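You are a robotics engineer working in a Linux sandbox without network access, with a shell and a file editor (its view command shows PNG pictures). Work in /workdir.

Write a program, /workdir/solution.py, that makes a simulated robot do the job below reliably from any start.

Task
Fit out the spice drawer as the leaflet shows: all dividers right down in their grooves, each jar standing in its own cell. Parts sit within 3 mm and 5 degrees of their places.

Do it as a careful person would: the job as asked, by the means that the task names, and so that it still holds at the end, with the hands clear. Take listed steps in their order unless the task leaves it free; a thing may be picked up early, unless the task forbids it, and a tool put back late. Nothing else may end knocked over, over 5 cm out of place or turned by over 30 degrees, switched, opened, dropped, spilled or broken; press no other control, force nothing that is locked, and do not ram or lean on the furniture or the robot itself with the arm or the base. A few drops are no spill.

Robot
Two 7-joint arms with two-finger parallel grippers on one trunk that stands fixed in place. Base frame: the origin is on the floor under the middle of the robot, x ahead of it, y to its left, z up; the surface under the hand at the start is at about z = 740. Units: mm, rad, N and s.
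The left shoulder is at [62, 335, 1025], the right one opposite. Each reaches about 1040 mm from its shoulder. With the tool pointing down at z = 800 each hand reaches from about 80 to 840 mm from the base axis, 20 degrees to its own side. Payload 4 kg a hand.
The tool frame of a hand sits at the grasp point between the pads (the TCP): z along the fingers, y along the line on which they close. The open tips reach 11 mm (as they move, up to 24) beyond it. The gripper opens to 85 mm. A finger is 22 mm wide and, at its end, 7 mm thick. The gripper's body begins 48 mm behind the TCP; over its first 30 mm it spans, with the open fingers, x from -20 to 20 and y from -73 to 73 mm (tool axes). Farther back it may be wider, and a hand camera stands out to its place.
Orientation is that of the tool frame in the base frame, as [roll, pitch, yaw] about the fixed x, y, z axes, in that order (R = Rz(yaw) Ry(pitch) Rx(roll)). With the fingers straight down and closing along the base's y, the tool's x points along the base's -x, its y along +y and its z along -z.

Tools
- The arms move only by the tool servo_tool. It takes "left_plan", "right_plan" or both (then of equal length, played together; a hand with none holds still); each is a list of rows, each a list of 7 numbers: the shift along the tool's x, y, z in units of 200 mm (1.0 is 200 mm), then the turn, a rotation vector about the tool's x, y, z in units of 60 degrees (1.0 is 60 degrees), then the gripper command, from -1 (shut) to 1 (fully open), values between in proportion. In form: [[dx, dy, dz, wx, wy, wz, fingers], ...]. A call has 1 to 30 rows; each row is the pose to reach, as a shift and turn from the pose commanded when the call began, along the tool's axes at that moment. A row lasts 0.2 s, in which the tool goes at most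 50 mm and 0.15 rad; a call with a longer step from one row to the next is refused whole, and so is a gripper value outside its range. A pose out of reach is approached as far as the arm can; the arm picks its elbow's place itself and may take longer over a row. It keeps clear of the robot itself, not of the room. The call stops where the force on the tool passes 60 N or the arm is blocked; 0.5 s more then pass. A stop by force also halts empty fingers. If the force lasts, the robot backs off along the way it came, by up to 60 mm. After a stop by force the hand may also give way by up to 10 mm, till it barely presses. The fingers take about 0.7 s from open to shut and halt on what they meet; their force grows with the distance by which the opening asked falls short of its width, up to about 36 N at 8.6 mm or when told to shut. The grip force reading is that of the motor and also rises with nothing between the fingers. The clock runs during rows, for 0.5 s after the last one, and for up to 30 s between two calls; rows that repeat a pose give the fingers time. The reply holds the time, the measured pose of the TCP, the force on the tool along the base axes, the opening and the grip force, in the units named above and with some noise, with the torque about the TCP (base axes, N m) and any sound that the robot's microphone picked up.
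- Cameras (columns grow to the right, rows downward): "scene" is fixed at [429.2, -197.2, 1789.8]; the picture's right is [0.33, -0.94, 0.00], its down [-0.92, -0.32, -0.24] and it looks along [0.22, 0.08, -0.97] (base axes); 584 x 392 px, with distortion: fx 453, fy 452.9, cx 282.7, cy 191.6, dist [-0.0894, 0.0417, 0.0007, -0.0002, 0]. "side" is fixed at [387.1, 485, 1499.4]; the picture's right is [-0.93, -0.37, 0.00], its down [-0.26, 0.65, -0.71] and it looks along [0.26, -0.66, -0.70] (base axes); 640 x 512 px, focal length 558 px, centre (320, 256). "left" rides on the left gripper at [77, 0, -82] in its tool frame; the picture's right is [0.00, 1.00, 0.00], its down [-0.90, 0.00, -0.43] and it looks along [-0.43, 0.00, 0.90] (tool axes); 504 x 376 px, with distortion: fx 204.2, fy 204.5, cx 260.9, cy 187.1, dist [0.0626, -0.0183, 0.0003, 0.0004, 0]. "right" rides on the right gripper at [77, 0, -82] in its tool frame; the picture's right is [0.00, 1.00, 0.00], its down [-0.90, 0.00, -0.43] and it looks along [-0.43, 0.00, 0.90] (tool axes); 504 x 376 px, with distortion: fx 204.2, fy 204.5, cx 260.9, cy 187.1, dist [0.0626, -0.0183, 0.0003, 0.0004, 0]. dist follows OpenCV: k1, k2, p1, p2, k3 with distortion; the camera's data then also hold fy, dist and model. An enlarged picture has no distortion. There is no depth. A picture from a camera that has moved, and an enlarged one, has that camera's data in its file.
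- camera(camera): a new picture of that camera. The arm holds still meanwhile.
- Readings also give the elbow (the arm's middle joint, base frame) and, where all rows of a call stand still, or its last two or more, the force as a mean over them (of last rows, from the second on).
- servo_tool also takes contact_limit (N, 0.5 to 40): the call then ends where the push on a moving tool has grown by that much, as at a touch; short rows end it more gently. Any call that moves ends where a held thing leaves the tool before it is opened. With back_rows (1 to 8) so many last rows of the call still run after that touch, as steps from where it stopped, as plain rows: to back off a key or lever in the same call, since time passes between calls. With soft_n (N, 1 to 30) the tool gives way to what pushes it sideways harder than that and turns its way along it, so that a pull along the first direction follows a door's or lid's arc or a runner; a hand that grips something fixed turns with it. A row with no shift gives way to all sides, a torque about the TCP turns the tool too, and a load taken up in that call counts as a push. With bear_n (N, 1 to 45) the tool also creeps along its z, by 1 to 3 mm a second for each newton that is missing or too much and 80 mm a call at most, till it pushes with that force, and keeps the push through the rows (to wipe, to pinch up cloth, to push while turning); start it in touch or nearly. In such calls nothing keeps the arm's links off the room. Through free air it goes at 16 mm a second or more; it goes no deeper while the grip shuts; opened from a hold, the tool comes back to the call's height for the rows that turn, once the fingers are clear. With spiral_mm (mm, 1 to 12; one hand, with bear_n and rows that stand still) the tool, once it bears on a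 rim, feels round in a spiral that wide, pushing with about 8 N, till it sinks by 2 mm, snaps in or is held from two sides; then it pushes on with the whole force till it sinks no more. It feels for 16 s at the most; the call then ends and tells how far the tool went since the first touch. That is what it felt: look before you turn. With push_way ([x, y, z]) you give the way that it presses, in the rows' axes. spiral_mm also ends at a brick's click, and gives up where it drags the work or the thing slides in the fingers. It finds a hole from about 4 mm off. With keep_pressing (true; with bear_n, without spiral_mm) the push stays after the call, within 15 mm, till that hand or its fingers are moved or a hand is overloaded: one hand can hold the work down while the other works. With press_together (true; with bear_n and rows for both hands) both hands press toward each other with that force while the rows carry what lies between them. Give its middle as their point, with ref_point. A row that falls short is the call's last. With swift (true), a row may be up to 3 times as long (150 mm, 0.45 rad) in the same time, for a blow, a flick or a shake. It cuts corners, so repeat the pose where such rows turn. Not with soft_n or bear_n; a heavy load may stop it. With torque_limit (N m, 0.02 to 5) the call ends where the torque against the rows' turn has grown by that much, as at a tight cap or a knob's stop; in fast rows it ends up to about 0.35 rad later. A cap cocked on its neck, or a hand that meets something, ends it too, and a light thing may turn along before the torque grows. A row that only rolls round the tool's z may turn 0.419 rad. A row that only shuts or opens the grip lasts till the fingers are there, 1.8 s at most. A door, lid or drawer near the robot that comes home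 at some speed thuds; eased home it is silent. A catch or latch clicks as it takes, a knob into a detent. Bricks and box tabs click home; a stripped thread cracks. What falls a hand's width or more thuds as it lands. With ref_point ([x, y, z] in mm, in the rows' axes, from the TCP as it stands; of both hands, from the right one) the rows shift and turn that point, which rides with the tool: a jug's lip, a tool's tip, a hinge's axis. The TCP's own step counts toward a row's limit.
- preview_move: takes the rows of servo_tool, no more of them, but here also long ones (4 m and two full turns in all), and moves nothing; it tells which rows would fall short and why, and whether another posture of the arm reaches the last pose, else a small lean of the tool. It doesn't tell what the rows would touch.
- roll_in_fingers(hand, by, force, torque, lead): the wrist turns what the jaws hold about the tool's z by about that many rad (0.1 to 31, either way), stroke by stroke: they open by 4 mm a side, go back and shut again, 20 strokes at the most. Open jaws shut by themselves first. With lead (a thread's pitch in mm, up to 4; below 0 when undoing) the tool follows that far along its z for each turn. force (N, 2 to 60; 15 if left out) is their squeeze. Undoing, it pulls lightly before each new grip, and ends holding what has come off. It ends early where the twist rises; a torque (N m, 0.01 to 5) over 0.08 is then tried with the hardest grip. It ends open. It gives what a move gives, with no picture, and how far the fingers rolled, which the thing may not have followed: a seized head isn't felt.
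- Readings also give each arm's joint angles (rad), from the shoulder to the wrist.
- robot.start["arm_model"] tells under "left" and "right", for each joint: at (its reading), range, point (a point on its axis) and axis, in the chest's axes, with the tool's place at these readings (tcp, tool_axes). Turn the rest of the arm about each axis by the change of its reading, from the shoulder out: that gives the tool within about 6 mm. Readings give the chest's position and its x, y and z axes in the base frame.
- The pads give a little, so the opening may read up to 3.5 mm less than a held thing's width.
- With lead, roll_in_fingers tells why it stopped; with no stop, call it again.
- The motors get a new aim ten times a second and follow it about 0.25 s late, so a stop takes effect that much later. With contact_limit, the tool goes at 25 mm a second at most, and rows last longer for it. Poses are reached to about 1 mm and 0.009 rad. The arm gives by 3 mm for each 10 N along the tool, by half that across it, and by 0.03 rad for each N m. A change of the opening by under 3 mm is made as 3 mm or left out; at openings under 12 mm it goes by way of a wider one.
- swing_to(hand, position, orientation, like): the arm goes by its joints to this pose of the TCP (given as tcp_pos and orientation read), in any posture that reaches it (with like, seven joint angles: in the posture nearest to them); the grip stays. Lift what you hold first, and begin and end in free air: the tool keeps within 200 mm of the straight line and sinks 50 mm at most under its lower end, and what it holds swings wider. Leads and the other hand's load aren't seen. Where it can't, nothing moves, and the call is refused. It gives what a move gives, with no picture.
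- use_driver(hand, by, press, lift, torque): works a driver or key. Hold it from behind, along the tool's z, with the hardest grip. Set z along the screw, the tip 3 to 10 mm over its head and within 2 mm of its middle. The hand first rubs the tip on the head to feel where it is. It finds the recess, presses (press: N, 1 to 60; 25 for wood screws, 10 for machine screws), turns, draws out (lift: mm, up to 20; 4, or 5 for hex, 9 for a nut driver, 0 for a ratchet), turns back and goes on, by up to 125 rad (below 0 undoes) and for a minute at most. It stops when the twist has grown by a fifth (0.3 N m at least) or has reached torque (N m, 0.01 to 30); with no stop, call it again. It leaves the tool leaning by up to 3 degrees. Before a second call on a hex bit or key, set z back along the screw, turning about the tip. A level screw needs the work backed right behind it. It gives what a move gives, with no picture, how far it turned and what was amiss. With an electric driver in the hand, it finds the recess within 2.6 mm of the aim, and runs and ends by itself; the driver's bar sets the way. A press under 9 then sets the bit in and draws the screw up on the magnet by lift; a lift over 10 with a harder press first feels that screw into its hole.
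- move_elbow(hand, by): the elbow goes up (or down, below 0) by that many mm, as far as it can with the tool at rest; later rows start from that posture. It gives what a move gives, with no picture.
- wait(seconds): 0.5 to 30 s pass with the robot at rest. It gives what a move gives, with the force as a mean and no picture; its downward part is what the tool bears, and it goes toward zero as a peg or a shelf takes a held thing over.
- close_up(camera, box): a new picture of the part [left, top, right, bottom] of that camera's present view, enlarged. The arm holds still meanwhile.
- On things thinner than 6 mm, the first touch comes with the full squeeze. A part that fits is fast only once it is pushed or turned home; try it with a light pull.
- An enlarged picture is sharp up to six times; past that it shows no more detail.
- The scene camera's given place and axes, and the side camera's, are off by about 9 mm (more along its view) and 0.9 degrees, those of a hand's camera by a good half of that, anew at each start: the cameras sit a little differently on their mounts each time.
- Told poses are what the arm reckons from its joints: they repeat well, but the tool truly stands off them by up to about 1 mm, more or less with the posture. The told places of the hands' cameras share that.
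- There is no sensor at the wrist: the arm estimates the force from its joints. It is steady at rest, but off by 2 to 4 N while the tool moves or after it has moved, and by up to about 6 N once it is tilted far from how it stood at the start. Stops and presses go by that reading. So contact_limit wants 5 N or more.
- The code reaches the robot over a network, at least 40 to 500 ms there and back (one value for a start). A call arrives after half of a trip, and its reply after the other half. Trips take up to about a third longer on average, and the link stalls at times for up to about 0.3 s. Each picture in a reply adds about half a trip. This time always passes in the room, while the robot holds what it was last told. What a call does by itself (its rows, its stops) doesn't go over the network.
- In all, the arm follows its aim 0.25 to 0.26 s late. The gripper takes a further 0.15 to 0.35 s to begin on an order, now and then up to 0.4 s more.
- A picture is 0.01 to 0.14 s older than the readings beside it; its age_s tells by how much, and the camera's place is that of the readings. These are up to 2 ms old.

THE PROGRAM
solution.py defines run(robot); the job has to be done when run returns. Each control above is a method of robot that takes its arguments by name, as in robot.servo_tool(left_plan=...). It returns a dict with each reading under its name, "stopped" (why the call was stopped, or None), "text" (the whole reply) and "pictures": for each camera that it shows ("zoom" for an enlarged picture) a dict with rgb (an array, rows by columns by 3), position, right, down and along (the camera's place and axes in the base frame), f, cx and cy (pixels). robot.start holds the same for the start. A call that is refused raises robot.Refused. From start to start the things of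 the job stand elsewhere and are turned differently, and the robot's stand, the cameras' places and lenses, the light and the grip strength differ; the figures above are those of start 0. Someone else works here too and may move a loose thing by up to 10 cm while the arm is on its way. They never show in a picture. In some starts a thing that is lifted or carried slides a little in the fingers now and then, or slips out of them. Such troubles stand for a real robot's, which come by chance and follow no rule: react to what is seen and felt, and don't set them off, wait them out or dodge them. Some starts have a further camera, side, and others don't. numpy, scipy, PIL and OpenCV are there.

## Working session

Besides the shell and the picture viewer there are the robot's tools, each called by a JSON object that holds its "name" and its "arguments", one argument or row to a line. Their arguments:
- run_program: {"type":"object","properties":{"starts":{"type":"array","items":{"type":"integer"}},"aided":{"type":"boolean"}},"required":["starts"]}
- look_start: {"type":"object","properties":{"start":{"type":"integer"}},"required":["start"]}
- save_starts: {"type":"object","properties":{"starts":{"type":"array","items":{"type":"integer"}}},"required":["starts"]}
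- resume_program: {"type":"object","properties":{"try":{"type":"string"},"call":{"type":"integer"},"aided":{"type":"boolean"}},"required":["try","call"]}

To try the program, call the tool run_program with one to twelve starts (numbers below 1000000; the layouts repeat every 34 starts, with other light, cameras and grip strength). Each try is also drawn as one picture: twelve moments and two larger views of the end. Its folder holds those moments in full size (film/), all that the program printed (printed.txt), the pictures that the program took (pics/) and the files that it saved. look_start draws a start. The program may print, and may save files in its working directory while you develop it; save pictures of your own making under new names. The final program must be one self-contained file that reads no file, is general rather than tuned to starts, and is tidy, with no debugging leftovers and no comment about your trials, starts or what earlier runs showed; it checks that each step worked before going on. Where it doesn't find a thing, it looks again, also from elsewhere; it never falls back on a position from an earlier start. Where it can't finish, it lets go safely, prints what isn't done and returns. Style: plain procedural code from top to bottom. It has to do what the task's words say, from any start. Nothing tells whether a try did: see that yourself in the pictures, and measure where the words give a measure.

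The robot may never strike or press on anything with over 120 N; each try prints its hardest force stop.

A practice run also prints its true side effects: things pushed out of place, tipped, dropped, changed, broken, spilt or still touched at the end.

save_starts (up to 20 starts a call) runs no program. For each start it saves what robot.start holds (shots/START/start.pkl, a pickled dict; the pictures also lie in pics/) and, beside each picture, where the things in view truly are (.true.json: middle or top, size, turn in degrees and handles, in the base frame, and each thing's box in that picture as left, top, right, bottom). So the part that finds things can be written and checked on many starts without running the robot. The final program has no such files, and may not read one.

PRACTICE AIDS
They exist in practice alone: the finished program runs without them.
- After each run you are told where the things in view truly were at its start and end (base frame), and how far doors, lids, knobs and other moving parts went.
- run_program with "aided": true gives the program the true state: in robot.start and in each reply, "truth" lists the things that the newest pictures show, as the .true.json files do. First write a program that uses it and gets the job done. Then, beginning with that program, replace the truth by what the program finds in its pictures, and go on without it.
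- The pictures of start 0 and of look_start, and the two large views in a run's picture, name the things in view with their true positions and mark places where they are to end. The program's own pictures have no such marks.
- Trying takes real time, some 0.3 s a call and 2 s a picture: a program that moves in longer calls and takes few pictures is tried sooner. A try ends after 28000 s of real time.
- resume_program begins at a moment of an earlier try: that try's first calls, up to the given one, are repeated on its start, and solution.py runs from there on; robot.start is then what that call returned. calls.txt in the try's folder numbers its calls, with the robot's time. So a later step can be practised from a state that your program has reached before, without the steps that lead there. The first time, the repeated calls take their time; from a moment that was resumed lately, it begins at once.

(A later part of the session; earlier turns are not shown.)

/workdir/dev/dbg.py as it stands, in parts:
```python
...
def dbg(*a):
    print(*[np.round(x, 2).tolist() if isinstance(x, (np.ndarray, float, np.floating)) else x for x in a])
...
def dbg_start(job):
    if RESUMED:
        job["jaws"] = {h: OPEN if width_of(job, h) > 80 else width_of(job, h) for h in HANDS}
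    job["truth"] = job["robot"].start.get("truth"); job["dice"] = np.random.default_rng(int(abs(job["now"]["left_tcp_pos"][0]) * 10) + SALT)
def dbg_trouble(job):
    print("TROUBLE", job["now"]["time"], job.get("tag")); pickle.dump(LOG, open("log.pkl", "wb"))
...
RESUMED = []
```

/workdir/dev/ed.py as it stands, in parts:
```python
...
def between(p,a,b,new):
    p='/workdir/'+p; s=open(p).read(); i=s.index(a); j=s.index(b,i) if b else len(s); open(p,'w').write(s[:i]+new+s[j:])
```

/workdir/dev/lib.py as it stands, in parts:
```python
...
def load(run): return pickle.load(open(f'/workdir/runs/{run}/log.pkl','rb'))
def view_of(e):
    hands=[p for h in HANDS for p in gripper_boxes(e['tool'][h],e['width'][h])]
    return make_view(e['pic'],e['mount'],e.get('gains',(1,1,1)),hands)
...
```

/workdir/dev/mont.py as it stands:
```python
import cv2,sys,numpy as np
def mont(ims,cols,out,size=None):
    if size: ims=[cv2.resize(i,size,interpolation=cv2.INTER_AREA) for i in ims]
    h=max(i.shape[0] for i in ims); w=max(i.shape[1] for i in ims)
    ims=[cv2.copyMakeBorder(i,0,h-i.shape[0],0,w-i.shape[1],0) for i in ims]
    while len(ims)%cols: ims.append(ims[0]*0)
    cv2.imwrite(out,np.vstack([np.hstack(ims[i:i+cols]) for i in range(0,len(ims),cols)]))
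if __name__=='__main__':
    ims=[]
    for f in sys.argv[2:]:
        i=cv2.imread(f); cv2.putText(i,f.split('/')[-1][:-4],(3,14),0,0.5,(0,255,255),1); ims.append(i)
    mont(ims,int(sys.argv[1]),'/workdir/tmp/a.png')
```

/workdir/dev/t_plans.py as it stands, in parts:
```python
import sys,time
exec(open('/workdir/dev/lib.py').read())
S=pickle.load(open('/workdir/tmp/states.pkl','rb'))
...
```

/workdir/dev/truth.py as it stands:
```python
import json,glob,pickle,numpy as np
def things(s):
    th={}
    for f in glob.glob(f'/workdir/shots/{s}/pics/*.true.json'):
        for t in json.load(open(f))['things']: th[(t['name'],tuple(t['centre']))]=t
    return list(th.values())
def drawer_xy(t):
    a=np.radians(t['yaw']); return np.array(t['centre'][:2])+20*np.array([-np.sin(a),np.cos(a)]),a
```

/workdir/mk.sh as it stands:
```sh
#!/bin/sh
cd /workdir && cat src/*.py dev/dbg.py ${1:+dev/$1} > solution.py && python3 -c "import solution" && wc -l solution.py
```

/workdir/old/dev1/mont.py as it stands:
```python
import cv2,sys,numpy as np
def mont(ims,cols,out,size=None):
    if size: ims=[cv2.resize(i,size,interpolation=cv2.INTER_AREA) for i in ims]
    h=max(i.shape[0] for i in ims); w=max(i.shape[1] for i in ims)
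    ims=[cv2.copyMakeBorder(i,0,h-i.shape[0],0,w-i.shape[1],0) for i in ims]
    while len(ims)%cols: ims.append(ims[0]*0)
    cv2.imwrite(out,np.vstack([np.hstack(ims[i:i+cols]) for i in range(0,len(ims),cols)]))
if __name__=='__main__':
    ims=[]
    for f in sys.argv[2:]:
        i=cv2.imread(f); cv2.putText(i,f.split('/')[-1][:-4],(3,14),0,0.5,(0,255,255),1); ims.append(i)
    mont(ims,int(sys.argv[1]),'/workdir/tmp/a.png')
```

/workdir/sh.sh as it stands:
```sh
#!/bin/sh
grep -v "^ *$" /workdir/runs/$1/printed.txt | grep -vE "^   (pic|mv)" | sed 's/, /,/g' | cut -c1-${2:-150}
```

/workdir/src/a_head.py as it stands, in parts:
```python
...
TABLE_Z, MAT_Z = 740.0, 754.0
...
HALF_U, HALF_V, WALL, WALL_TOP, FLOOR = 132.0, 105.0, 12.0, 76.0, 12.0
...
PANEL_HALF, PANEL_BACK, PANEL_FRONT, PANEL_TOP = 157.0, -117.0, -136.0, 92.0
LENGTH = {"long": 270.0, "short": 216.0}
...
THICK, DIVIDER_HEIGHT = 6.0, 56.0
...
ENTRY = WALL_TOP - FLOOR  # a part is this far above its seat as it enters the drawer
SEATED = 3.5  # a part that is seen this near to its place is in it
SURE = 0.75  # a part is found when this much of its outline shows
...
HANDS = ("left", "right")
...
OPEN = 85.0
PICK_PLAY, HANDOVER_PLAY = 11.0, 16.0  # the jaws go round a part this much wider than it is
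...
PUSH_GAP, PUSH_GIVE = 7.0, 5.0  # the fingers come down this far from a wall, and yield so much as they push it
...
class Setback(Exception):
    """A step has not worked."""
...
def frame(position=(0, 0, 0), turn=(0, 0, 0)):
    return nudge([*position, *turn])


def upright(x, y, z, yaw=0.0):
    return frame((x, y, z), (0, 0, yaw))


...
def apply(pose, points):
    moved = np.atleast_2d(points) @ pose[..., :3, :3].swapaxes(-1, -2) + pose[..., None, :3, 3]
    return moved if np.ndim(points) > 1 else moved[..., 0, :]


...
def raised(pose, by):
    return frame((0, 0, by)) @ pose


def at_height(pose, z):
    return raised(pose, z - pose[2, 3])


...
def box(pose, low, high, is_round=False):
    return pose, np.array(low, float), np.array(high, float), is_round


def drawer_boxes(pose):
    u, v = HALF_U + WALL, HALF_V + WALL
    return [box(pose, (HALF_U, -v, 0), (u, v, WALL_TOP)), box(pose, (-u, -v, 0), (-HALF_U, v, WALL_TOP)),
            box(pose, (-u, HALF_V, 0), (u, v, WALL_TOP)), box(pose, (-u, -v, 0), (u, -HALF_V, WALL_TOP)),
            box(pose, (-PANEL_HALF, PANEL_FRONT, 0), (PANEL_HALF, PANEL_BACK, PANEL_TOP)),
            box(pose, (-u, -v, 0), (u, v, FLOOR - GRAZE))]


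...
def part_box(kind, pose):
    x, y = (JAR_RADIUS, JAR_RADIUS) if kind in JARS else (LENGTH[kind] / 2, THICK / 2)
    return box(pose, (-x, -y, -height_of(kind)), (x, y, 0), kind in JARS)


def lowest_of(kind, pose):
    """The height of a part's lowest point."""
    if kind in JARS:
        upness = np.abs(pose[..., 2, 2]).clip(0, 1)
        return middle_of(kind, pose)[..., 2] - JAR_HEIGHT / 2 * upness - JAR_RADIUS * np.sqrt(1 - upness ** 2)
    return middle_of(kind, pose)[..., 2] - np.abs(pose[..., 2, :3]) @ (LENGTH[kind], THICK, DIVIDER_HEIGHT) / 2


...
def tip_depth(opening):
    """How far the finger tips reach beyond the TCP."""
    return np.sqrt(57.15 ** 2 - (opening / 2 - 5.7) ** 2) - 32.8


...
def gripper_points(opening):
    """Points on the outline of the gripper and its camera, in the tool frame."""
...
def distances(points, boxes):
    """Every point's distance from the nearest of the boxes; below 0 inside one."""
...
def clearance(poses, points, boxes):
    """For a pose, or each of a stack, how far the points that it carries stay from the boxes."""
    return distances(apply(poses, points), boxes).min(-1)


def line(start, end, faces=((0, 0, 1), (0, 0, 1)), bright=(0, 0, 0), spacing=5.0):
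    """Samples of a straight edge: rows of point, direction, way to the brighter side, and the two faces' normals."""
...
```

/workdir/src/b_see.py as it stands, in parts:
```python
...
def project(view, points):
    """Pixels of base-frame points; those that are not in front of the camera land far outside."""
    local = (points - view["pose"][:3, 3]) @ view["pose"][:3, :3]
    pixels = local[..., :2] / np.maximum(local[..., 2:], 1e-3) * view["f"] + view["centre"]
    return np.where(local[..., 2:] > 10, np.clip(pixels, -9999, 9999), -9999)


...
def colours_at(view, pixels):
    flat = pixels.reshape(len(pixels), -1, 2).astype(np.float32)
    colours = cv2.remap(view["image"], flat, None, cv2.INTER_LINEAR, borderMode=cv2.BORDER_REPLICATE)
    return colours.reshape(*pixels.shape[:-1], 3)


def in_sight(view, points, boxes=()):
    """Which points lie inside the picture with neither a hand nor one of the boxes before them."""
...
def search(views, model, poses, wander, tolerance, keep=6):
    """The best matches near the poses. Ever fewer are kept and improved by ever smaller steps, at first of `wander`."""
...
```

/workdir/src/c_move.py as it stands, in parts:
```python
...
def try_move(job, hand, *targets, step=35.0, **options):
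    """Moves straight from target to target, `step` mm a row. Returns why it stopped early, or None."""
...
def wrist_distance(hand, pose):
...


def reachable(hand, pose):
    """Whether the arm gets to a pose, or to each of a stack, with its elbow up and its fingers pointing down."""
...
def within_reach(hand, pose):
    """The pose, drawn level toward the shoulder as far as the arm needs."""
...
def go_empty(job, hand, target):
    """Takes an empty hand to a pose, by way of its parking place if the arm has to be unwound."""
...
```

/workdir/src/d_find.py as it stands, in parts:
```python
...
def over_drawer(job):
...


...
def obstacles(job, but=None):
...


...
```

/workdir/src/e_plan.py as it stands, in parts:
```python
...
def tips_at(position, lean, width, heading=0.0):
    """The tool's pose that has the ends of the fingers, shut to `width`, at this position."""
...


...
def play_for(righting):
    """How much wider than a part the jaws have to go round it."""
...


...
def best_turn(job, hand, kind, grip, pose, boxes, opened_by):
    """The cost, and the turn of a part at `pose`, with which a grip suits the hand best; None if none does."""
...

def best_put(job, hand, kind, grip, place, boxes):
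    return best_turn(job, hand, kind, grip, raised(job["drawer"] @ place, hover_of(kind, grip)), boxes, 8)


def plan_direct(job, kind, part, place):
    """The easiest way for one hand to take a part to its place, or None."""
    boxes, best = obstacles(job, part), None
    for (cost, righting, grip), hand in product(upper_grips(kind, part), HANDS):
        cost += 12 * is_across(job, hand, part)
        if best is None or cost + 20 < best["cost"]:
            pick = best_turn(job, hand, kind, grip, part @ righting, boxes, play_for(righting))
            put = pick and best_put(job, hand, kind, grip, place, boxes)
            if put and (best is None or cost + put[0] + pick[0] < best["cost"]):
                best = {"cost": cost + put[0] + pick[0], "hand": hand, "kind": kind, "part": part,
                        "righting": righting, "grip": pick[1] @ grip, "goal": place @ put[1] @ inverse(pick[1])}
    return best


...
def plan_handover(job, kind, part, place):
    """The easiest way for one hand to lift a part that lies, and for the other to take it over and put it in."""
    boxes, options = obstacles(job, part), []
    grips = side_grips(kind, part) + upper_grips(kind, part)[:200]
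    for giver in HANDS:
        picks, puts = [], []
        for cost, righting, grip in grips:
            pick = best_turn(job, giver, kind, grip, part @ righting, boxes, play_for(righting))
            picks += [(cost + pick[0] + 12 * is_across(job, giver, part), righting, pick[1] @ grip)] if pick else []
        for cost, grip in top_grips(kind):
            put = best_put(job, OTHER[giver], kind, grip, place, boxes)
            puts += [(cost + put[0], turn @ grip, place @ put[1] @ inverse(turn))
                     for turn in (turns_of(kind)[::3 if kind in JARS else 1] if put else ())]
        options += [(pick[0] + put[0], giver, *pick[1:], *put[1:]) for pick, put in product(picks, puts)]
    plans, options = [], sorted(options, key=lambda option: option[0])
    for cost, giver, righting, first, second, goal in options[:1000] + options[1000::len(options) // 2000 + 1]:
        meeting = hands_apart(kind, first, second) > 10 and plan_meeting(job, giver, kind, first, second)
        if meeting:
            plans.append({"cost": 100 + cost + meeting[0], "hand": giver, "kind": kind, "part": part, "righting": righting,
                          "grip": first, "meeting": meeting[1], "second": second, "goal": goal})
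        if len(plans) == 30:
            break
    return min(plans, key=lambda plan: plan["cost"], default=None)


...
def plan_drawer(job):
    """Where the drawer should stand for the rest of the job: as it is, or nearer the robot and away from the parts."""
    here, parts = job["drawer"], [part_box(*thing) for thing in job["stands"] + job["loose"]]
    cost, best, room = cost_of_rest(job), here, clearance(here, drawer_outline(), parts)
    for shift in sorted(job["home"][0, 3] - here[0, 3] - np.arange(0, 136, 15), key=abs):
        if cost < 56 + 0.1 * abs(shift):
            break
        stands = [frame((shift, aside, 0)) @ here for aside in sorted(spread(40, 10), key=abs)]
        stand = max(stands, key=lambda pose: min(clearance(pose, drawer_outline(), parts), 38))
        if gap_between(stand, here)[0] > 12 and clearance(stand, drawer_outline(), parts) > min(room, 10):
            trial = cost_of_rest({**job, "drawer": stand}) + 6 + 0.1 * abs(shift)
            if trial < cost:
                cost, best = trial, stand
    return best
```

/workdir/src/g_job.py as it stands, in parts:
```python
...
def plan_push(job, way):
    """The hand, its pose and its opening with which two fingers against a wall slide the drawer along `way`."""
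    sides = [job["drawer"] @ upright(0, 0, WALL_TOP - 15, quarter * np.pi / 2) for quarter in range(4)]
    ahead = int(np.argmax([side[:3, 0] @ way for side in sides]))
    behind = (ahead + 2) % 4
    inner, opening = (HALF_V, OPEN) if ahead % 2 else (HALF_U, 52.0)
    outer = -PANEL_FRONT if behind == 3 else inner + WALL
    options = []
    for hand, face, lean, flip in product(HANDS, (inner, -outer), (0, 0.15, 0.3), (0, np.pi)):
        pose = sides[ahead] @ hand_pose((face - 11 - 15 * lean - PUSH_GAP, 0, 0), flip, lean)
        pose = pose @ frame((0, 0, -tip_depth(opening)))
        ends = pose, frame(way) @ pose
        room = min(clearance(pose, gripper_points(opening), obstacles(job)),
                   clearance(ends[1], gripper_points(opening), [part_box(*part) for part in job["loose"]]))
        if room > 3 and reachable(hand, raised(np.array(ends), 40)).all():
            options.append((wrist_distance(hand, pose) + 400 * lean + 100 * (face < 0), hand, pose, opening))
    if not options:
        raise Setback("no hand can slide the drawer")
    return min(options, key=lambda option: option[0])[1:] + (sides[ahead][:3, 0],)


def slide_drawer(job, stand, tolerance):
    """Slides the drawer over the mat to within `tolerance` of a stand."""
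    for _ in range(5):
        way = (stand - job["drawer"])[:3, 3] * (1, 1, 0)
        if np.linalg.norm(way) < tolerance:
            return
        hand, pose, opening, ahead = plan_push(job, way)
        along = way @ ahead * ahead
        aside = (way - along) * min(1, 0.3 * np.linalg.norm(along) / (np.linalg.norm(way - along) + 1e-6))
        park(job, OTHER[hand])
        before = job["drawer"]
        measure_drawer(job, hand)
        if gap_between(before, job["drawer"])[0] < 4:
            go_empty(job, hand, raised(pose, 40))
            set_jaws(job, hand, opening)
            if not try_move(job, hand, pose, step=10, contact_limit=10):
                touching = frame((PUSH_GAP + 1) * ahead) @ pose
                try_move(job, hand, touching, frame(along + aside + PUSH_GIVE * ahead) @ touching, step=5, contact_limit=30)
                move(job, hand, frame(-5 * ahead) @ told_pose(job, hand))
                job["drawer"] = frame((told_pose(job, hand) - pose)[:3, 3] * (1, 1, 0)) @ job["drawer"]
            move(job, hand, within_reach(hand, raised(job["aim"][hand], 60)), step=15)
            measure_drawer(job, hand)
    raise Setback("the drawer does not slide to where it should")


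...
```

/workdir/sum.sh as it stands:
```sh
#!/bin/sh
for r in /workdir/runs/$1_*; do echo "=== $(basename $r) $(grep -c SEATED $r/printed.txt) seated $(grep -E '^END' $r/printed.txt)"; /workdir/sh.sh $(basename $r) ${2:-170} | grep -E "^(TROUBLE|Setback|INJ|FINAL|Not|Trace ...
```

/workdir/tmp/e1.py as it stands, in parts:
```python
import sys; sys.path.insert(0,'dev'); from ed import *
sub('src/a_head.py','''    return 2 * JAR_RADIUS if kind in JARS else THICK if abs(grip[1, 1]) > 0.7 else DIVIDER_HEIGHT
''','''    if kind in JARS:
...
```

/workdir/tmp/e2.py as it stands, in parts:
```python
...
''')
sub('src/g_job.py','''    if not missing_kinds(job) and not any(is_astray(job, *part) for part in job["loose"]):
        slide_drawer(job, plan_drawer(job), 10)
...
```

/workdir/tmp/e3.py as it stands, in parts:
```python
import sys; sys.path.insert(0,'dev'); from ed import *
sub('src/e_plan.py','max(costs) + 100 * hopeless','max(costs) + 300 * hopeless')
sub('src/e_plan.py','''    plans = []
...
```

{"name": "resume_program", "arguments": {
  "try": "025_start63",
  "call": 152,
  "aided": true
}}

```text
start 63: the program ran to its end; ended at 1499 s after 440 calls; force stops 0; side effects: none; picture: runs/027_start63/film.png
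truly, at the start (base frame, mm): spice drawer middle [707.0, -56.0, 800.0], turned -87.0 degrees; long divider middle [693.0, 144.0, 782.0], turned 3.0 degrees; long divider middle [691.0, 187.0, 782.0], turned 3.0 degrees; long divider middle [689.0, 230.0, 782.0], turned 3.0 degrees; short divider middle [712.0, -256.0, 782.0], turned 3.0 degrees; short divider middle [714.0, -299.0, 782.0], turned 3.0 degrees; short divider middle [716.0, -341.0, 782.0], turned 3.0 degrees; short divider middle [718.0, -384.0, 782.0], turned 3.0 degrees; chili jar middle [800.0, 301.0, 799.0], turned -107.0 degrees; mustard jar middle [724.0, 298.0, 799.0], turned -95.0 degrees; parsley jar middle [648.0, 294.0, 799.0], turned -83.0 degrees; pepper jar middle [572.0, 290.0, 799.0], turned -71.0 degrees
truly, at the end (base frame, mm): spice drawer middle [650.0, -72.0, 800.0], turned -90.0 degrees; long divider middle [616.0, -72.0, 794.0], turned 91.0 degrees; long divider middle [724.0, -71.0, 794.0], turned -90.0 degrees; long divider middle [670.0, -72.0, 794.0], turned -89.0 degrees; short divider middle [670.0, -153.0, 794.0], turned 1.0 degrees; short divider middle [669.0, -45.0, 794.0], turned 1.0 degrees; short divider middle [669.0, 9.0, 794.0], turned 1.0 degrees; short divider middle [670.0, -99.0, 794.0], turned 0.0 degrees; chili jar middle [749.0, 36.0, 811.0], turned -121.0 degrees; mustard jar middle [750.0, -16.0, 811.0], turned -162.0 degrees; parsley jar middle [751.0, -70.0, 811.0], turned -144.0 degrees; pepper jar middle [751.0, -126.0, 811.0], turned -134.0 degrees
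```

```bash
cd /workdir && ./sum.sh 027; ./sh.sh 027_start63 | grep -E "^(==|  (found|   not|close)|missing|TRO|Set|   !)" | head -70
```

```text
=== 027_start63 10 seated END 1498.0
== long left cost 157.57 tips [54.0,-0.0,-28.0] hlc [1.0,13.0,-1.0] MEET [650.0,-73.0,965.0,12.0,-13.0,-40.0] [603.0,-99.0,981.0,-11.0,-9.0,43.0]
FINAL OK 11 l0.0 l1.0 l0.0 s0.0 s1.0 s1.0 s0.0 c2.0(0.0,-2.0) m2.2(-2.0,-1.0) p2.0(-2.0,0.0) p0.0(0.0,0.0)
  found mustard [724.5,297.2,842.0,-0.2,0.7,-0.8] 0.99 true [-0.0,0.9,2.0] tilt 0
  found parsley [648.3,293.7,842.1,-0.5,0.3,2.6] 0.99 true [-0.0,0.7,1.9] tilt 0
  found chili [800.6,301.0,841.9,-0.2,0.8,0.9] 0.96 true [-0.0,0.2,2.1] tilt 0
  found pepper [571.5,290.0,841.9,-0.3,-0.6,-0.1] 0.95 true [0.0,0.2,2.1] tilt 0
     not long [695.0,94.5,809.6,5.0,1.3,-1.4] 0.58 true [0.4,7.0,-1.3] tilt 20
  found short [711.5,-255.6,810.0,0.1,-0.0,3.0] 0.92 true [0.5,-0.5,0.0] tilt 0
  found short [716.7,-341.5,810.1,-0.3,0.2,3.1] 0.89 true [-0.6,0.6,-0.1] tilt 0
  found short [714.1,-298.6,810.2,-0.1,0.1,3.1] 0.88 true [-0.0,-0.4,-0.2] tilt 0
  found short [718.3,-384.4,810.0,-0.2,0.1,3.0] 0.87 true [-0.2,0.4,-0.0] tilt 0
     not long [762.3,-450.0,805.5,-2.9,0.1,2.8] 0.48 true [-20.2,395.5,36.3] tilt 0
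     not long [781.7,-57.1,833.9,56.1,58.1,78.7] 0.59 true [3.4,-21.3,-39.6] tilt 0
  found long [696.6,217.0,799.4,-40.1,4.2,-11.6] 0.95 true [-1.0,-0.2,1.0] tilt 40
  found long [694.9,93.9,807.5,19.9,-0.1,-1.1] 0.94 true [-0.0,0.5,-0.3] tilt 20
missing []
   !CHANGED spice drawer [576.0,-68.0,807.0] yaw -88.0 tilt 10 [738.0,876.0] from [649.0,-58.0,800.0]
   !CHANGED long divider [694.0,98.0,779.0] yaw -1.0 tilt 32 [754.0,805.0] from [695.0,104.0,781.0]
   !CHANGED long divider [649.0,-66.0,814.0] yaw -88.0 tilt 10 [785.0,842.0] from [723.0,-56.0,794.0]
   !CHANGED spice drawer [583.0,-68.0,801.0] yaw -88.0 tilt 2 [751.0,851.0] from [576.0,-68.0,807.0]
   !CHANGED long divider [656.0,-66.0,797.0] yaw -88.0 tilt 2 [769.0,825.0] from [649.0,-66.0,814.0]
   !CHANGED long divider [654.0,-66.0,794.0] yaw -88.0 tilt 0 [766.0,822.0] from [656.0,-66.0,797.0]
   !CHANGED spice drawer [580.0,-88.0,800.0] yaw -89.0 tilt 0 [754.0,846.0] from [583.0,-68.0,801.0]
   !CHANGED long divider [694.0,90.0,757.0] yaw 1.0 tilt 90 [754.0,760.0] from [694.0,98.0,779.0]
   !CHANGED long divider [654.0,-86.0,794.0] yaw -89.0 tilt 0 [766.0,822.0] from [654.0,-66.0,794.0]
  found mustard [724.3,297.1,842.4,-0.1,0.4,1.3] 1.0 true [0.1,0.9,1.6] tilt 0
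  found pepper [571.5,289.8,842.3,-0.2,-0.4,-0.0] 0.94 true [0.1,0.3,1.7] tilt 0
  found parsley [648.2,293.7,842.5,-0.5,0.4,-1.0] 0.94 true [0.1,0.7,1.5] tilt 0
  found chili [799.9,300.8,842.9,-0.1,0.8,-0.4] 0.92 true [-0.3,0.2,1.1] tilt 0
     not long [695.1,211.7,807.4,-1.7,0.2,-12.0] 0.48 true [-0.4,-12.2,-1.8] tilt 36
  found short [716.8,-341.5,810.4,0.0,0.2,3.1] 0.9 true [-0.6,0.5,-0.4] tilt 0
  found short [713.8,-298.6,810.4,-0.1,0.1,3.1] 0.9 true [0.2,-0.3,-0.4] tilt 0
  found short [711.9,-255.6,809.9,-0.2,0.0,3.1] 0.9 true [0.1,-0.2,0.1] tilt 0
  found short [718.5,-384.3,810.4,-0.3,0.1,3.1] 0.88 true [-0.4,0.5,-0.4] tilt 0
     not long [697.3,-452.8,803.4,-4.9,-0.2,3.1] 0.48 true [-23.5,368.1,50.2] tilt 0
     not long [649.2,-84.3,828.2,-66.5,-67.8,71.6] 0.74 true [-1.8,33.9,21.4] tilt 0
  found long [695.9,214.4,800.2,-36.4,3.8,-11.7] 0.98 true [-0.6,0.5,0.7] tilt 36
  found long [695.4,61.6,757.1,89.5,0.7,0.9] 0.87 true [-0.9,0.1,-0.4] tilt 90
== long left cost 49.72 tips [7.0,0.0,-36.0] hlc [0.0,16.0,-38.0]
  close long [695.8,214.3,800.4,-36.3,3.7,-11.7] 0.91 true [-0.6,0.6,0.6] tilt 36
  close long [696.1,214.3,800.9,-36.2,3.7,-11.7] 0.93 true [-0.8,0.8,0.2] tilt 36
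   !CHANGED long divider [689.0,185.0,782.0] yaw -12.0 tilt 4 [754.0,810.0] from [692.0,200.0,779.0]
== long left cost 157.57 tips [54.0,-0.0,-28.0] hlc [1.0,13.0,-1.0] MEET [650.0,-73.0,965.0,12.0,-13.0,-40.0] [603.0,-99.0,981.0,-11.0,-9.0,43.0]
  close long [695.5,61.3,757.5,89.7,0.7,1.0] 1.0 true [-1.0,-0.3,-0.7] tilt 90
  close long [695.5,61.3,757.0,89.7,0.6,1.0] 1.0 true [-1.0,0.2,-0.7] tilt 90
== short right cost 34.58 tips [31.0,0.0,-30.0] hlc [3.0,15.0,0.0]
  close short [715.4,-342.5,811.6,0.0,0.3,3.0] 1.0 true [0.8,0.4,-1.6] tilt 0
  close short [715.2,-342.4,812.2,0.0,0.2,3.0] 1.0 true [0.9,0.4,-2.2] tilt 0
== short right cost 34.05 tips [31.0,0.0,-30.0] hlc [3.0,15.0,-0.0]
  close short [713.3,-299.6,812.2,-0.1,0.1,3.0] 1.0 true [-0.2,0.7,-2.2] tilt 0
  close short [713.1,-299.4,812.6,-0.1,0.1,3.1] 0.96 true [0.0,0.5,-2.6] tilt 0
== short right cost 33.77 tips [-23.0,0.0,-30.0] hlc [3.0,15.0,-0.0]
  close short [717.9,-385.2,808.0,-0.3,0.1,3.0] 0.95 true [0.2,1.3,2.0] tilt 0
  close short [718.0,-385.0,808.0,-0.3,0.1,3.0] 0.98 true [0.1,1.1,2.0] tilt 0
== short right cost 53.41 tips [85.0,0.0,-30.0] hlc [3.0,15.0,-0.0]
  close short [710.7,-257.0,810.7,-0.1,-0.0,2.9] 0.97 true [0.3,1.0,-0.7] tilt 0
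  close short [711.0,-256.7,811.4,-0.1,-0.1,3.0] 0.97 true [-0.0,0.7,-1.4] tilt 0
== chili left cost 25.16 tips [6.0,0.0,-31.0] hlc [-0.0,19.0,-0.0]
  close chili [800.8,300.7,844.5,-0.1,0.8,-0.4] 0.89 true [-1.2,0.4,-0.6] tilt 0
  close chili [800.4,300.7,844.0,-0.1,0.5,-0.4] 0.9 true [-1.1,0.3,-0.0] tilt 0
   !INHAND chili jar [-0.4,-1.5,-13.4] tilt 0
== mustard left cost 25.22 tips [6.0,0.0,-31.0] hlc [1.0,20.0,-0.0]
  close mustard [724.3,297.0,843.2,-0.1,0.4,1.3] 0.94 true [-0.9,1.2,0.8] tilt 0
  close mustard [724.5,297.0,844.0,-0.1,0.1,1.3] 0.92 true [-1.4,1.1,0.0] tilt 0
   !INHAND mustard jar [-1.6,2.3,-10.5] tilt 0
== parsley left cost 24.44 tips [6.0,0.0,-31.0] hlc [-1.0,20.0,-1.0]
  close parsley [647.8,293.3,841.1,-0.5,0.4,-1.0] 0.92 true [-0.6,1.1,2.9] tilt 0
  close parsley [648.2,293.5,842.3,-0.5,0.2,-1.0] 0.87 true [-1.1,0.8,1.7] tilt 0
   !INHAND parsley jar [0.7,2.6,-15.9] tilt 0
== pepper left cost 25.27 tips [7.0,0.0,-31.0] hlc [0.0,25.0,-0.0]
  close pepper [572.6,289.9,845.1,-0.2,-0.4,-0.0] 0.86 true [-1.0,0.3,-1.1] tilt 0
  close pepper [572.8,290.0,844.4,-0.2,-0.4,-0.0] 0.89 true [-1.1,0.2,-0.4] tilt 0
```

```bash
cd /workdir && for r in runs/01[5-9]_* runs/02*; do [ -f $r/printed.txt ] || continue; grep "CHANGED spice drawer" $r/printed.txt | python3 -c "
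import sys,re
L=[l for l in sys.stdin]
if L:
    xs=[float(re.search(r'\[([-\d.]+),',l).group(1)) for l in L]; x0=float(re.search(r'from \[([-\d.]+),',L[0]).group(1)); t=[int(re.search(r'tilt (\d+)',l).group(1)) for l in L]
    print('$r'[5:].replace('start',''),int(x0),int(min(xs)-x0),max(t) or '',end=' | ')
"; done
```

```text
015_33 688 -41  | 015_38 708 -57  | 016_37 692 -24  | 018_15 700 -40  | 018_31 645 -9  | 018_33 688 -53  | 018_45 609 -1  | 018_53 640 -12  | 018_56 599 0  | 020_15 700 -45  | 020_33 688 -61  | 020_40 695 -44  | 020_41 693 -28  | 020_42 693 -44  | 020_56 599 0  | 021_41 693 -29  | 021_42 693 -43  | 021_46 752 -107 1 | 021_47 703 -15  | 021_48 736 -77  | 021_49 700 -44  | 024_50 715 -44  | 024_51 691 -46  | 024_52 732 -77  | 024_69 704 -46  | 025_59 543 -47  | 025_60 735 -90  | 025_63 707 -58  | 027_63 649 -73 10 | 
```

```bash
cd /workdir && cat > tmp/e4.py <<'EOF'
import sys; sys.path.insert(0,'dev'); from ed import *
sub('src/e_plan.py','np.arange(0, 136, 15), key=abs)','np.linspace(0, MAX_SLIDE, 8), key=abs)')
sub('src/a_head.py','''SEATED = 3.5''','''MAX_SLIDE = 105.0  # slid farther toward the robot than this, the drawer tips over the edge of the mat
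SEATED = 3.5''')
between('src/g_job.py','    sides = [job["drawer"] @ upright(0, 0, WALL_TOP - 15','def slide_drawer','''    sides = [job["drawer"] @ upright(0, 0, WALL_TOP, quarter * np.pi / 2) for quarter in range(4)]
    ahead = int(np.argmax([side[:3, 0] @ way for side in sides]))
    behind = (ahead + 2) % 4
    inner, opening = (HALF_V, OPEN) if ahead % 2 else (HALF_U, 52.0)
    outer = -PANEL_FRONT if behind == 3 else inner + WALL
    options = []
    for hand, face, depth, lean, flip in product(HANDS, (inner, -outer), (28, 15), (0, 0.15, 0.3), (0, np.pi)):
        pose = sides[ahead] @ tips_at((face - 11 - depth * lean - PUSH_GAP, 0, -depth), lean, opening, flip)
        ends = pose, frame(way) @ pose
        room = min(clearance(pose, gripper_points(opening), obstacles(job)),
                   clearance(ends[1], gripper_points(opening), [part_box(*part) for part in job["loose"]]))
        if room > 3 and reachable(hand, raised(np.array(ends), depth + 25)).all():
            cost = wrist_distance(hand, pose) + 400 * lean + 100 * (face < 0) - 3 * depth
            options.append((cost, hand, pose, opening))
    if not options:
        raise Setback("no hand can slide the drawer")
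    return min(options, key=lambda option: option[0])[1:] + (sides[ahead][:3, 0],)


''')
sub('src/g_job.py','''            go_empty(job, hand, raised(pose, 40))
''','''            go_empty(job, hand, at_height(pose, over_drawer(job)[2] + 25 + tip_depth(opening)))
''')
sub('src/g_job.py','''within_reach(hand, raised(job["aim"][hand], 60)), step=15)''','''within_reach(hand, raised(job["aim"][hand], 70)), step=15)''')
sub('src/g_job.py','''                try_move(job, hand, touching, frame(along + aside + PUSH_GIVE * ahead) @ touching, step=5, contact_limit=30)
''','''                pushed = frame(along + aside + PUSH_GIVE * ahead) @ touching
                try_move(job, hand, touching, pushed, step=5, contact_limit=30)
''')
EOF
python3 tmp/e4.py; cat dev/t_plan.py; ls shots | wc -l; grep -n "at_height" src/*.py
```

```text
from lib import *
def jobof(s):
    ts=things(s); loose=[(t['name'].split()[0],upright(*t['centre'][:2],t['foot_top_z'][1],np.radians(t['yaw']))) for t in ts if t['name'].split()[0] in KINDS]
    return dict(drawer=tdrawer(ts),home=tdrawer(ts),loose=loose,stands=list(loose),fitted=[],failed=[])
def one(s):
    job=jobof(s); t0=time.time(); D0=job['drawer']; D=plan_drawer(job); job['drawer']=D; out=[]
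    for kind,place in steps_left(job):
        p=plan_step(job,kind,place)
        if not p: out.append('----'); continue
        job['loose']=[x for x in job['loose'] if x[1] is not p['part']]; job['fitted'].append((kind,place))
        t=apply(p['grip'],(0,0,tip_depth(width_in(kind,p['grip']))))
        out.append(p['hand'][0]+str(round(np.degrees(angles_of(p['grip'])[1])))+(f'/{-t[2]:.0f}' if round(-t[2]) not in (36,31,30) else '')+('!' if p['cost']>56 else ''))
    return f"{s} {D0[0,3]:.0f} {np.degrees(yaw_of(D0)):.0f} pull {(D-D0)[:2,3].round()} {' '.join(out)} t{time.time()-t0:.0f}"
if __name__=='__main__':
    from multiprocessing import Pool
    with Pool(2) as P: print('\n'.join(P.map(one,range(34))))
74
src/a_head.py:123:def at_height(pose, z):
src/g_job.py:39:            go_empty(job, hand, at_height(pose, over_drawer(job)[2] + 25 + tip_depth(opening)))
```

```bash
cd /workdir/dev && OMP_NUM_THREADS=1 timeout 560 python3 t_plan.py
```

```text
0 609 -2 pull [0. 0.] l20 l20 l20 r15 r15 r15 r15 l20 l20 l20 l20 t3
1 724 -89 pull [-45.   0.] r20 l25 l25 r15 r15 r15 r15 l20 l25 l30 r20 t20
2 690 -79 pull [0. 0.] l25 l20 l20 r15 r15 r15 r15 l20 l25 l30 l35 t4
3 690 174 pull [-30.   0.] l20 l20 l20 r25/24 r15 r15 r15 l25 l20 l20 l20 t8
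4 688 96 pull [-15. -20.] l20 l30 r20 r15 r15 r15 r15 l30 l25 l20 l20 t12
5 558 -93 pull [0. 0.] l20 l20 l25 r15 r15 r15 r15 l20 l20 l20 l20 t3
6 715 -88 pull [-30.   0.] l25 l20 l20 r15 r15 r15 r15 l20 l25 l25 l30 t11
7 713 -91 pull [-30.   0.] r25 l20 l20 r15 r15 r15 r15 l20 l25 l30 r25 t14
8 713 -89 pull [-45.   0.] l25 l20 l20 r15 r15 r15 r15 l20 l20 l25 l30 t16
9 675 -90 pull [0. 0.] r20 l25 l20 r15 r15 r15 r15 l20 l25 l30 r20 t4
10 627 175 pull [0. 0.] l20 l20 l20 r15 r15 r15 r20/24 l30 l25 l20 l20 t3
11 608 2 pull [-30. -30.] l20 l20 l20 r15 r15 r15 r15 l20 l20 l20 l20 t12
12 772 -86 pull [-105.    0.] l25 l20 l20 r15 r15 r15 r15 l20 l20 l25 l30 t38
13 706 -9 pull [-15.   0.] l20 l20 l30 r15 r15 r15 r25/24 l20 l20 l20 l25 t6
14 737 -4 pull [-75. -20.] l20 l20 l20 r15 r15 r15 r20/24 l25 l20 l20 l20 t19
15 720 -89 pull [-45.   0.] r20 l25 l20 r15 r15 r15 r15 l20 l25 l30 r20 t18
16 735 -89 pull [-45.   0.] r25 r20 l20 r15 r15 r15 r15 l25 l30 r25 r20 t24
17 711 -87 pull [-45. -10.] l25 l20 l20 r15 r15 r15 r15 l20 l25 l25 l30 t17
18 752 -89 pull [-75.   0.] l25 l20 l25 r15 r15 r15 r15 l20 l20 l25 l25 t29
19 660 -91 pull [-15.  10.] l20 l20 l20 r15 r15 r15 r15 l20 l20 l20 l25 t5
20 659 -89 pull [0. 0.] r20 l25 l20 r15 r15 r15 r15 l20 l25 l30 l35 t5
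21 591 85 pull [0. 0.] l20 l20 l20 r15 r15 r15 r15 l20 l20 l20 l20 t2
22 619 -91 pull [  0. -20.] l20 l20 l20 r15 r15 r15 r15 l20 l20 l25 l30 t7
23 624 -167 pull [0. 0.] l25 l20 l20 r15 r15 r15 r15 l35 l30 l25 l20 t4
24 668 -89 pull [0. 0.] r20 l20 l10 r15 r15 r15 r15 l20 l25 l25 l30 t5
25 540 172 pull [0. 0.] l20 l20 l20 r15 r15 r15 r15 l25 l20 l20 l20 t3
26 755 -91 pull [-90.   0.] l25 l20 l20 r15 r15 r15 r15 l20 l20 l25 l30 t34
27 684 -91 pull [0. 0.] l25 l20 l20 r20/24 r15 r15 r15 l20 l20 l25 l25 t4
28 606 88 pull [0. 0.] l20 l20 l20 r15 r15 r15 r15 l20 l20 l20 l20 t2
29 727 -87 pull [-45.   0.] l25 l20 l20 r15 r15 r15 r15 l20 l25 l25 l30 t17
30 604 -89 pull [0. 0.] l25 l20 l20 r15 r15 r15 r15 l20 l20 l25 l30 t3
31 665 -89 pull [0. 0.] r20 l20 l20 r15 r15 r15 r15 l20 l25 l25 l30 t5
32 623 -90 pull [0. 0.] l25 l20 l20 r15 r15 r15 r15 l20 l20 l20 l25 t3
33 690 -173 pull [-60.   0.] l20 l20 l20 r15 r15 r15 r15 l35 l25 l20 l20 t17
```

```bash
cd /workdir && python3 - <<'EOF'
import sys; sys.path.insert(0,'/workdir/dev'); from ed import *
sub('dev/dbg.py','''    if RESUMED:
''','''    if RESUMED:
        for t in job["robot"].camera(camera="scene").get("truth", []):
            if "board" in t["name"]: job["home"] = upright(*t["centre"][:2], MAT_Z); print("HOME", t["centre"])
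''')
EOF
./mk.sh plain.py; cat > ev.sh <<'EOF'
#!/bin/sh
# ev.sh RUNDIR : the events of a recovery
/workdir/sh.sh $1 ${2:-140} | grep -E "^(== |  found|  close|missing|TRO|Set|   !|INJ|FINAL|Not|Trace|.*Error|HOME|END|SEATED)" | python3 -c "
import sys,re
for l in sys.stdin:
    if re.match(r'  (found|close)',l) and l.rstrip().endswith('tilt 0'):
        e=eval(re.search(r'true (\[.*\])',l).group(1))
        if max(map(abs,e))<4: continue
    if l.startswith('==') and float(l.split()[4])<56: continue
    if l.startswith('SEATED'): print(l.split()[1][0].upper(),end=' '); continue
    if 'INHAND' in l and 'jar' in l and l.rstrip().endswith('tilt 0'): continue
    print(l,end='')
"
EOF
chmod +x ev.sh
```

```text
1844 solution.py
```

{"name": "resume_program", "arguments": {
  "try": "025_start65",
  "call": 58,
  "aided": true
}}

```text
start 65: the program ran to its end; ended at 1252 s after 502 calls; force stops 0; side effects: none; picture: runs/028_start65/film.png
truly, at the start (base frame, mm): spice drawer middle [645.0, -92.0, 800.0], turned -89.0 degrees; long divider middle [635.0, 107.0, 782.0], turned 1.0 degrees; long divider middle [634.0, 150.0, 782.0], turned 1.0 degrees; long divider middle [633.0, 193.0, 782.0], turned 1.0 degrees; short divider middle [644.0, -293.0, 782.0], turned 1.0 degrees; short divider middle [645.0, -336.0, 782.0], turned 1.0 degrees; short divider middle [646.0, -379.0, 782.0], turned 1.0 degrees; short divider middle [647.0, -421.0, 782.0], turned 1.0 degrees; chili jar middle [745.0, 262.0, 799.0], turned -109.0 degrees; mustard jar middle [678.0, 252.0, 799.0], turned -73.0 degrees; parsley jar middle [593.0, 258.0, 799.0], turned -85.0 degrees; pepper jar middle [517.0, 257.0, 799.0], turned -73.0 degrees; spice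 drawer kit board middle [640.0, -93.0, 754.0], turned -89.0 degrees
truly, at the end (base frame, mm): spice drawer middle [620.0, -93.0, 800.0], turned -88.0 degrees; long divider middle [587.0, -94.0, 794.0], turned -88.0 degrees; long divider middle [641.0, -93.0, 794.0], turned -88.0 degrees; long divider middle [695.0, -91.0, 794.0], turned 92.0 degrees; short divider middle [642.0, -119.0, 794.0], turned 2.0 degrees; short divider middle [639.0, -11.0, 794.0], turned 2.0 degrees; short divider middle [640.0, -66.0, 794.0], turned 2.0 degrees; short divider middle [644.0, -174.0, 794.0], turned 2.0 degrees; chili jar middle [719.0, 15.0, 811.0], turned -99.0 degrees; mustard jar middle [721.0, -38.0, 811.0], turned -136.0 degrees; parsley jar middle [723.0, -90.0, 811.0], turned -125.0 degrees; pepper jar middle [724.0, -145.0, 811.0], turned -125.0 degrees
```

```bash
cd /workdir && ./ev.sh 028_start65
```

```text
HOME [640.0,-93.0,754.0]
  found long [633.7,150.3,795.2,-57.5,-0.5,1.1] 0.91 true [0.9,-0.6,0.7] tilt 57
  found long [633.9,157.9,808.0,-9.2,0.1,1.2] 0.88 true [0.1,0.3,1.7] tilt 9
missing []
L == long left cost 130.35 tips [-53.0,0.0,-7.0] hlc [4.0,15.0,-10.0]
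  close long [635.0,157.8,808.1,-9.2,0.2,1.2] 0.81 true [-1.0,0.5,1.7] tilt 9
  close long [635.8,157.6,807.7,-9.2,0.3,1.2] 0.88 true [-1.7,0.6,2.1] tilt 9
   !CHANGED long divider [634.0,132.0,771.0] yaw 1.0 tilt 90 [768.0,774.0] from [635.0,127.0,781.0]
L == long left cost 59.09 tips [7.0,0.0,-36.0] hlc [18.0,11.0,-59.0]
  close long [633.5,149.8,795.0,-57.8,-0.5,1.1] 0.42 true [0.2,10.8,0.1] tilt 90
Setback: the long part is not where it was.
TROUBLE 532.3 pick long
  found long [633.4,159.4,770.1,-90.8,-0.9,0.9] 0.94 true [0.1,-0.5,0.6] tilt 90
missing []
== long left cost 159.02 tips [0.0,11.0,-28.0] hlc [1.0,-0.0,-1.0] MEET [557.0,-32.0,953.0,-109.0,-11.0,51.0] [554.0,-91.0,948.0,57.0,26.0,4
  close long [633.9,159.6,770.8,-90.8,-1.1,0.8] 0.96 true [-0.4,0.1,0.4] tilt 90
  close long [633.8,159.5,770.1,-90.8,-1.2,0.8] 0.99 true [-0.4,-0.5,0.5] tilt 90
   !INHAND long divider [-10.0,0.9,0.0] tilt 39
   !INHAND long divider [-10.1,0.9,-0.0] tilt 39
   !INHAND long divider [-10.0,0.9,0.0] tilt 39
   !INHAND long divider [-10.0,0.9,0.0] tilt 39
   !INHAND long divider [-10.0,0.9,0.0] tilt 39
L S S S S C M P P    !CHANGED spice drawer [620.0,-93.0,800.0] yaw -88.0 tilt 0 [754.0,846.0] from [645.0,-92.0,800.0]
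   !CHANGED long divider [587.0,-94.0,794.0] yaw -88.0 tilt 0 [766.0,822.0] from [611.0,-94.0,794.0]
   !CHANGED long divider [641.0,-93.0,794.0] yaw -88.0 tilt 0 [766.0,822.0] from [665.0,-92.0,794.0]
   !CHANGED long divider [695.0,-91.0,794.0] yaw 92.0 tilt 0 [766.0,822.0] from [719.0,-91.0,794.0]
   !CHANGED short divider [642.0,-119.0,794.0] yaw 2.0 tilt 0 [766.0,822.0] from [666.0,-119.0,794.0]
   !CHANGED short divider [639.0,-11.0,794.0] yaw 2.0 tilt 0 [766.0,822.0] from [663.0,-11.0,794.0]
   !CHANGED short divider [640.0,-66.0,794.0] yaw 2.0 tilt 0 [766.0,822.0] from [664.0,-65.0,794.0]
   !CHANGED short divider [644.0,-174.0,794.0] yaw 2.0 tilt 0 [766.0,822.0] from [667.0,-173.0,794.0]
   !CHANGED chili jar [719.0,15.0,811.0] yaw -99.0 tilt 0 [766.0,856.0] from [742.0,18.0,811.0]
   !CHANGED mustard jar [721.0,-38.0,811.0] yaw -136.0 tilt 0 [766.0,856.0] from [745.0,-35.0,811.0]
   !CHANGED parsley jar [723.0,-90.0,811.0] yaw -125.0 tilt 0 [766.0,856.0] from [744.0,-88.0,811.0]
   !CHANGED pepper jar [724.0,-145.0,811.0] yaw -125.0 tilt 0 [766.0,856.0] from [747.0,-142.0,814.0]
FINAL BAD 11 l0.4 l0.6 l0.5 s0.5 s1.2 s0.6 s0.7 c3.5(3.3,1.0) m2.6(2.4,1.1) p1.4(0.4,1.3) p1.5(1.4,0.4)
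END 1251.5
```

```bash
cd /workdir && cat > dev/t_hold.py <<'EOF'
exec(open('/workdir/dev/lib.py').read())
L=load('024_start50')
stands=[x for x in L[20]['loose'] if x[0] in LENGTH] or [x for x in L[19]['loose'] if x[0] in LENGTH]
ims=[]
for kind in LENGTH:
    st=[p for k,p in stands if k==kind]; st=sorted(st,key=lambda p:p[1,3])[1]
    # top view rectified at z=-42 in the stand frame from the best late picture
    best=None
    for e in L[len(L)//2:]:
        if e['camera']=='scene': continue
        v=view_of(e); pts=apply(st,np.array([(x,y,-42) for x in(-110,0,110) for y in (-20,20)]))
        if in_sight(v,pts,drawer_boxes(e['drawer'])).all():
            s=v['f'][0]/np.linalg.norm(v['pose'][:3,3]-st[:3,3])*(v['pose'][2,3]-768)/np.linalg.norm(v['pose'][:3,3]-st[:3,3])
            if best is None or s>best[0]: best=s,v
    v=best[1]; X,Y=np.meshgrid(np.arange(-150,150,.25),np.arange(-50,50,.25))
    im=colours_at(v,project(v,apply(st,np.stack([X,Y,0*X-42],-1)))).clip(0,255).astype(np.uint8)[:,:,::-1].copy()
    for x in range(-140,141,20): cv2.line(im,((x+150)*4,0),((x+150)*4,12),(0,0,255)); cv2.putText(im,str(x),((x+150)*4-12,25),0,0.4,(0,0,255))
    for y in range(-40,41,10): cv2.line(im,(0,(y+50)*4),(12,(y+50)*4),(0,0,255))
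    ims.append(im)
cv2.imwrite('/workdir/tmp/hold.png',np.vstack(ims))
EOF
python3 dev/t_hold.py
```

```text
(no output)
```

View /workdir/tmp/hold.png

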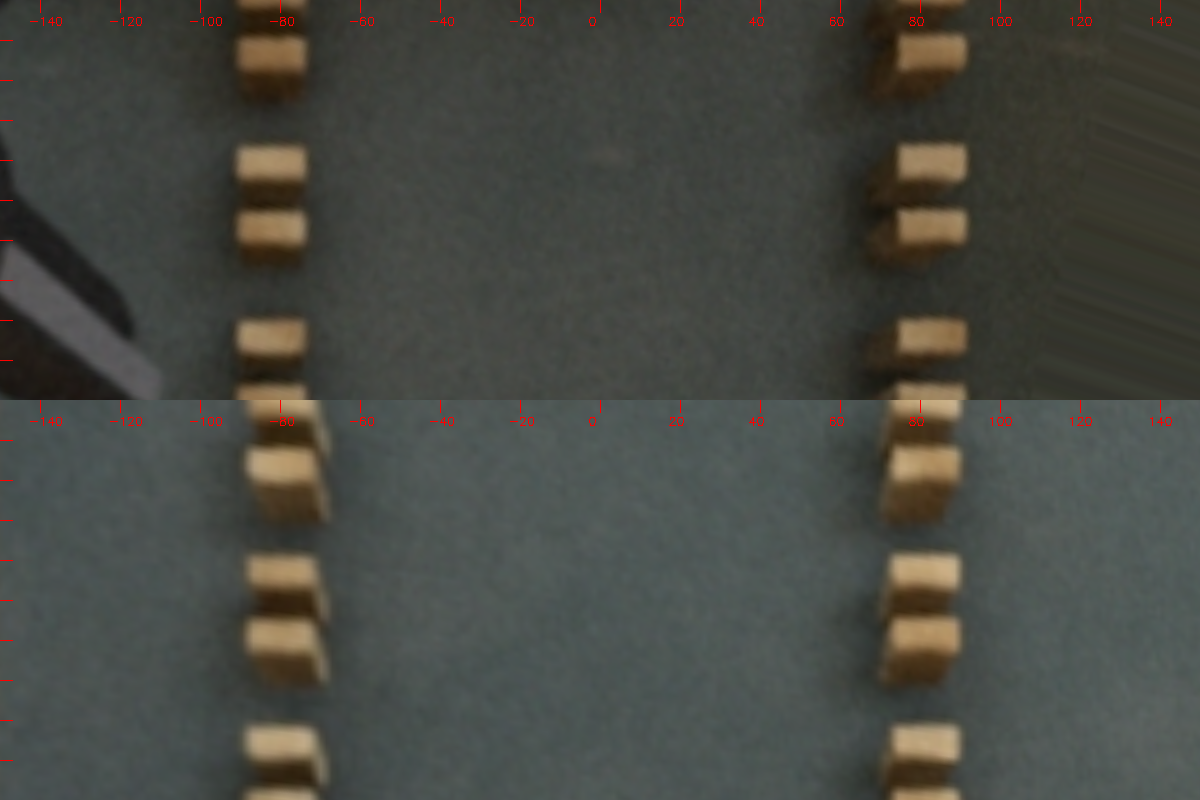

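```bash
cd /workdir && cat > tmp/e5.py <<'EOF'
import sys; sys.path.insert(0,'dev'); from ed import *
sub('src/a_head.py','''def lowest_of(kind, pose):''','''def holder_boxes(stands):
    """The low blocks between which the dividers stand at first."""
    return [box(pose, (x - 9, -12, -DIVIDER_HEIGHT), (x + 9, 12, 14 - DIVIDER_HEIGHT))
            for kind, pose in stands if kind in LENGTH for x in (-82, 82)]


def lowest_of(kind, pose):''')
sub('src/e_plan.py','''def best_put(job, hand, kind, grip, place, boxes):''','''def best_pick(job, hand, kind, grip, part, righting, boxes):
    holders = [holder for holder in holder_boxes(job["stands"]) if distances(part[:3, 3], [holder]) < 180]
    return best_turn(job, hand, kind, grip, part @ righting, boxes + holders, play_for(righting))


def best_put(job, hand, kind, grip, place, boxes):''')
sub('src/e_plan.py','best_turn(job, hand, kind, grip, part @ righting, boxes, play_for(righting))','best_pick(job, hand, kind, grip, part, righting, boxes)')
sub('src/e_plan.py','best_turn(job, giver, kind, grip, part @ righting, boxes, play_for(righting))','best_pick(job, giver, kind, grip, part, righting, boxes)')
# simpler: no filtering, no extra function
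between('src/e_plan.py','def best_pick','def best_put','''def best_pick(job, hand, kind, grip, part, righting, boxes):
    """The cost and the turn for taking a part; the shutting jaws need room to raise it by `righting`."""
    play = PICK_PLAY + 2 * DIVIDER_HEIGHT * abs(righting[1, 2])
    return best_turn(job, hand, kind, grip, part @ righting, boxes + holder_boxes(job["stands"]), play)


''')
between('src/e_plan.py','def best_pick','def best_put','''def best_pick(job, hand, kind, grip, part, righting, boxes):
    return best_turn(job, hand, kind, grip, part @ righting, boxes + holder_boxes(job["stands"]), play_for(righting))


''')
EOF
python3 tmp/e5.py; ./mk.sh plain.py; cd dev; sed -i 's/range(34)/eval(sys.argv[1])/' t_plan.py; OMP_NUM_THREADS=1 timeout 560 python3 t_plan.py "(0,3,10,12,13,14,26,27)"
```

```text
1854 solution.py
0 609 -2 pull [0. 0.] l20 l20 l20 r15 r15 r15 r15 l20 l20 l20 l20 t4
3 690 174 pull [-30.   0.] l20 l20 l20 r25/24 r15 r15 r15 l25 l20 l20 l20 t12
10 627 175 pull [0. 0.] l20 l20 l20 r15 r15 r15 r20/24 l30 l25 l20 l20 t5
12 772 -86 pull [-105.    0.] l25 l20 l20 r15 r15 r15 r15 l20 l20 l25 l30 t66
13 706 -9 pull [-15.   0.] l20 l20 l30 r15 r15 r15 r25/24 l20 l20 l20 l25 t8
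14 737 -4 pull [-75. -20.] l20 l20 l20 r15 r15 r15 r20/24 l25 l20 l20 l20 t29
26 755 -91 pull [-90.   0.] l25 l20 l20 r15 r15 r15 r15 l20 l20 l25 l30 t56
27 684 -91 pull [0. 0.] l25 l20 l20 r20/24 r15 r15 r15 l20 l20 l25 l25 t6
```

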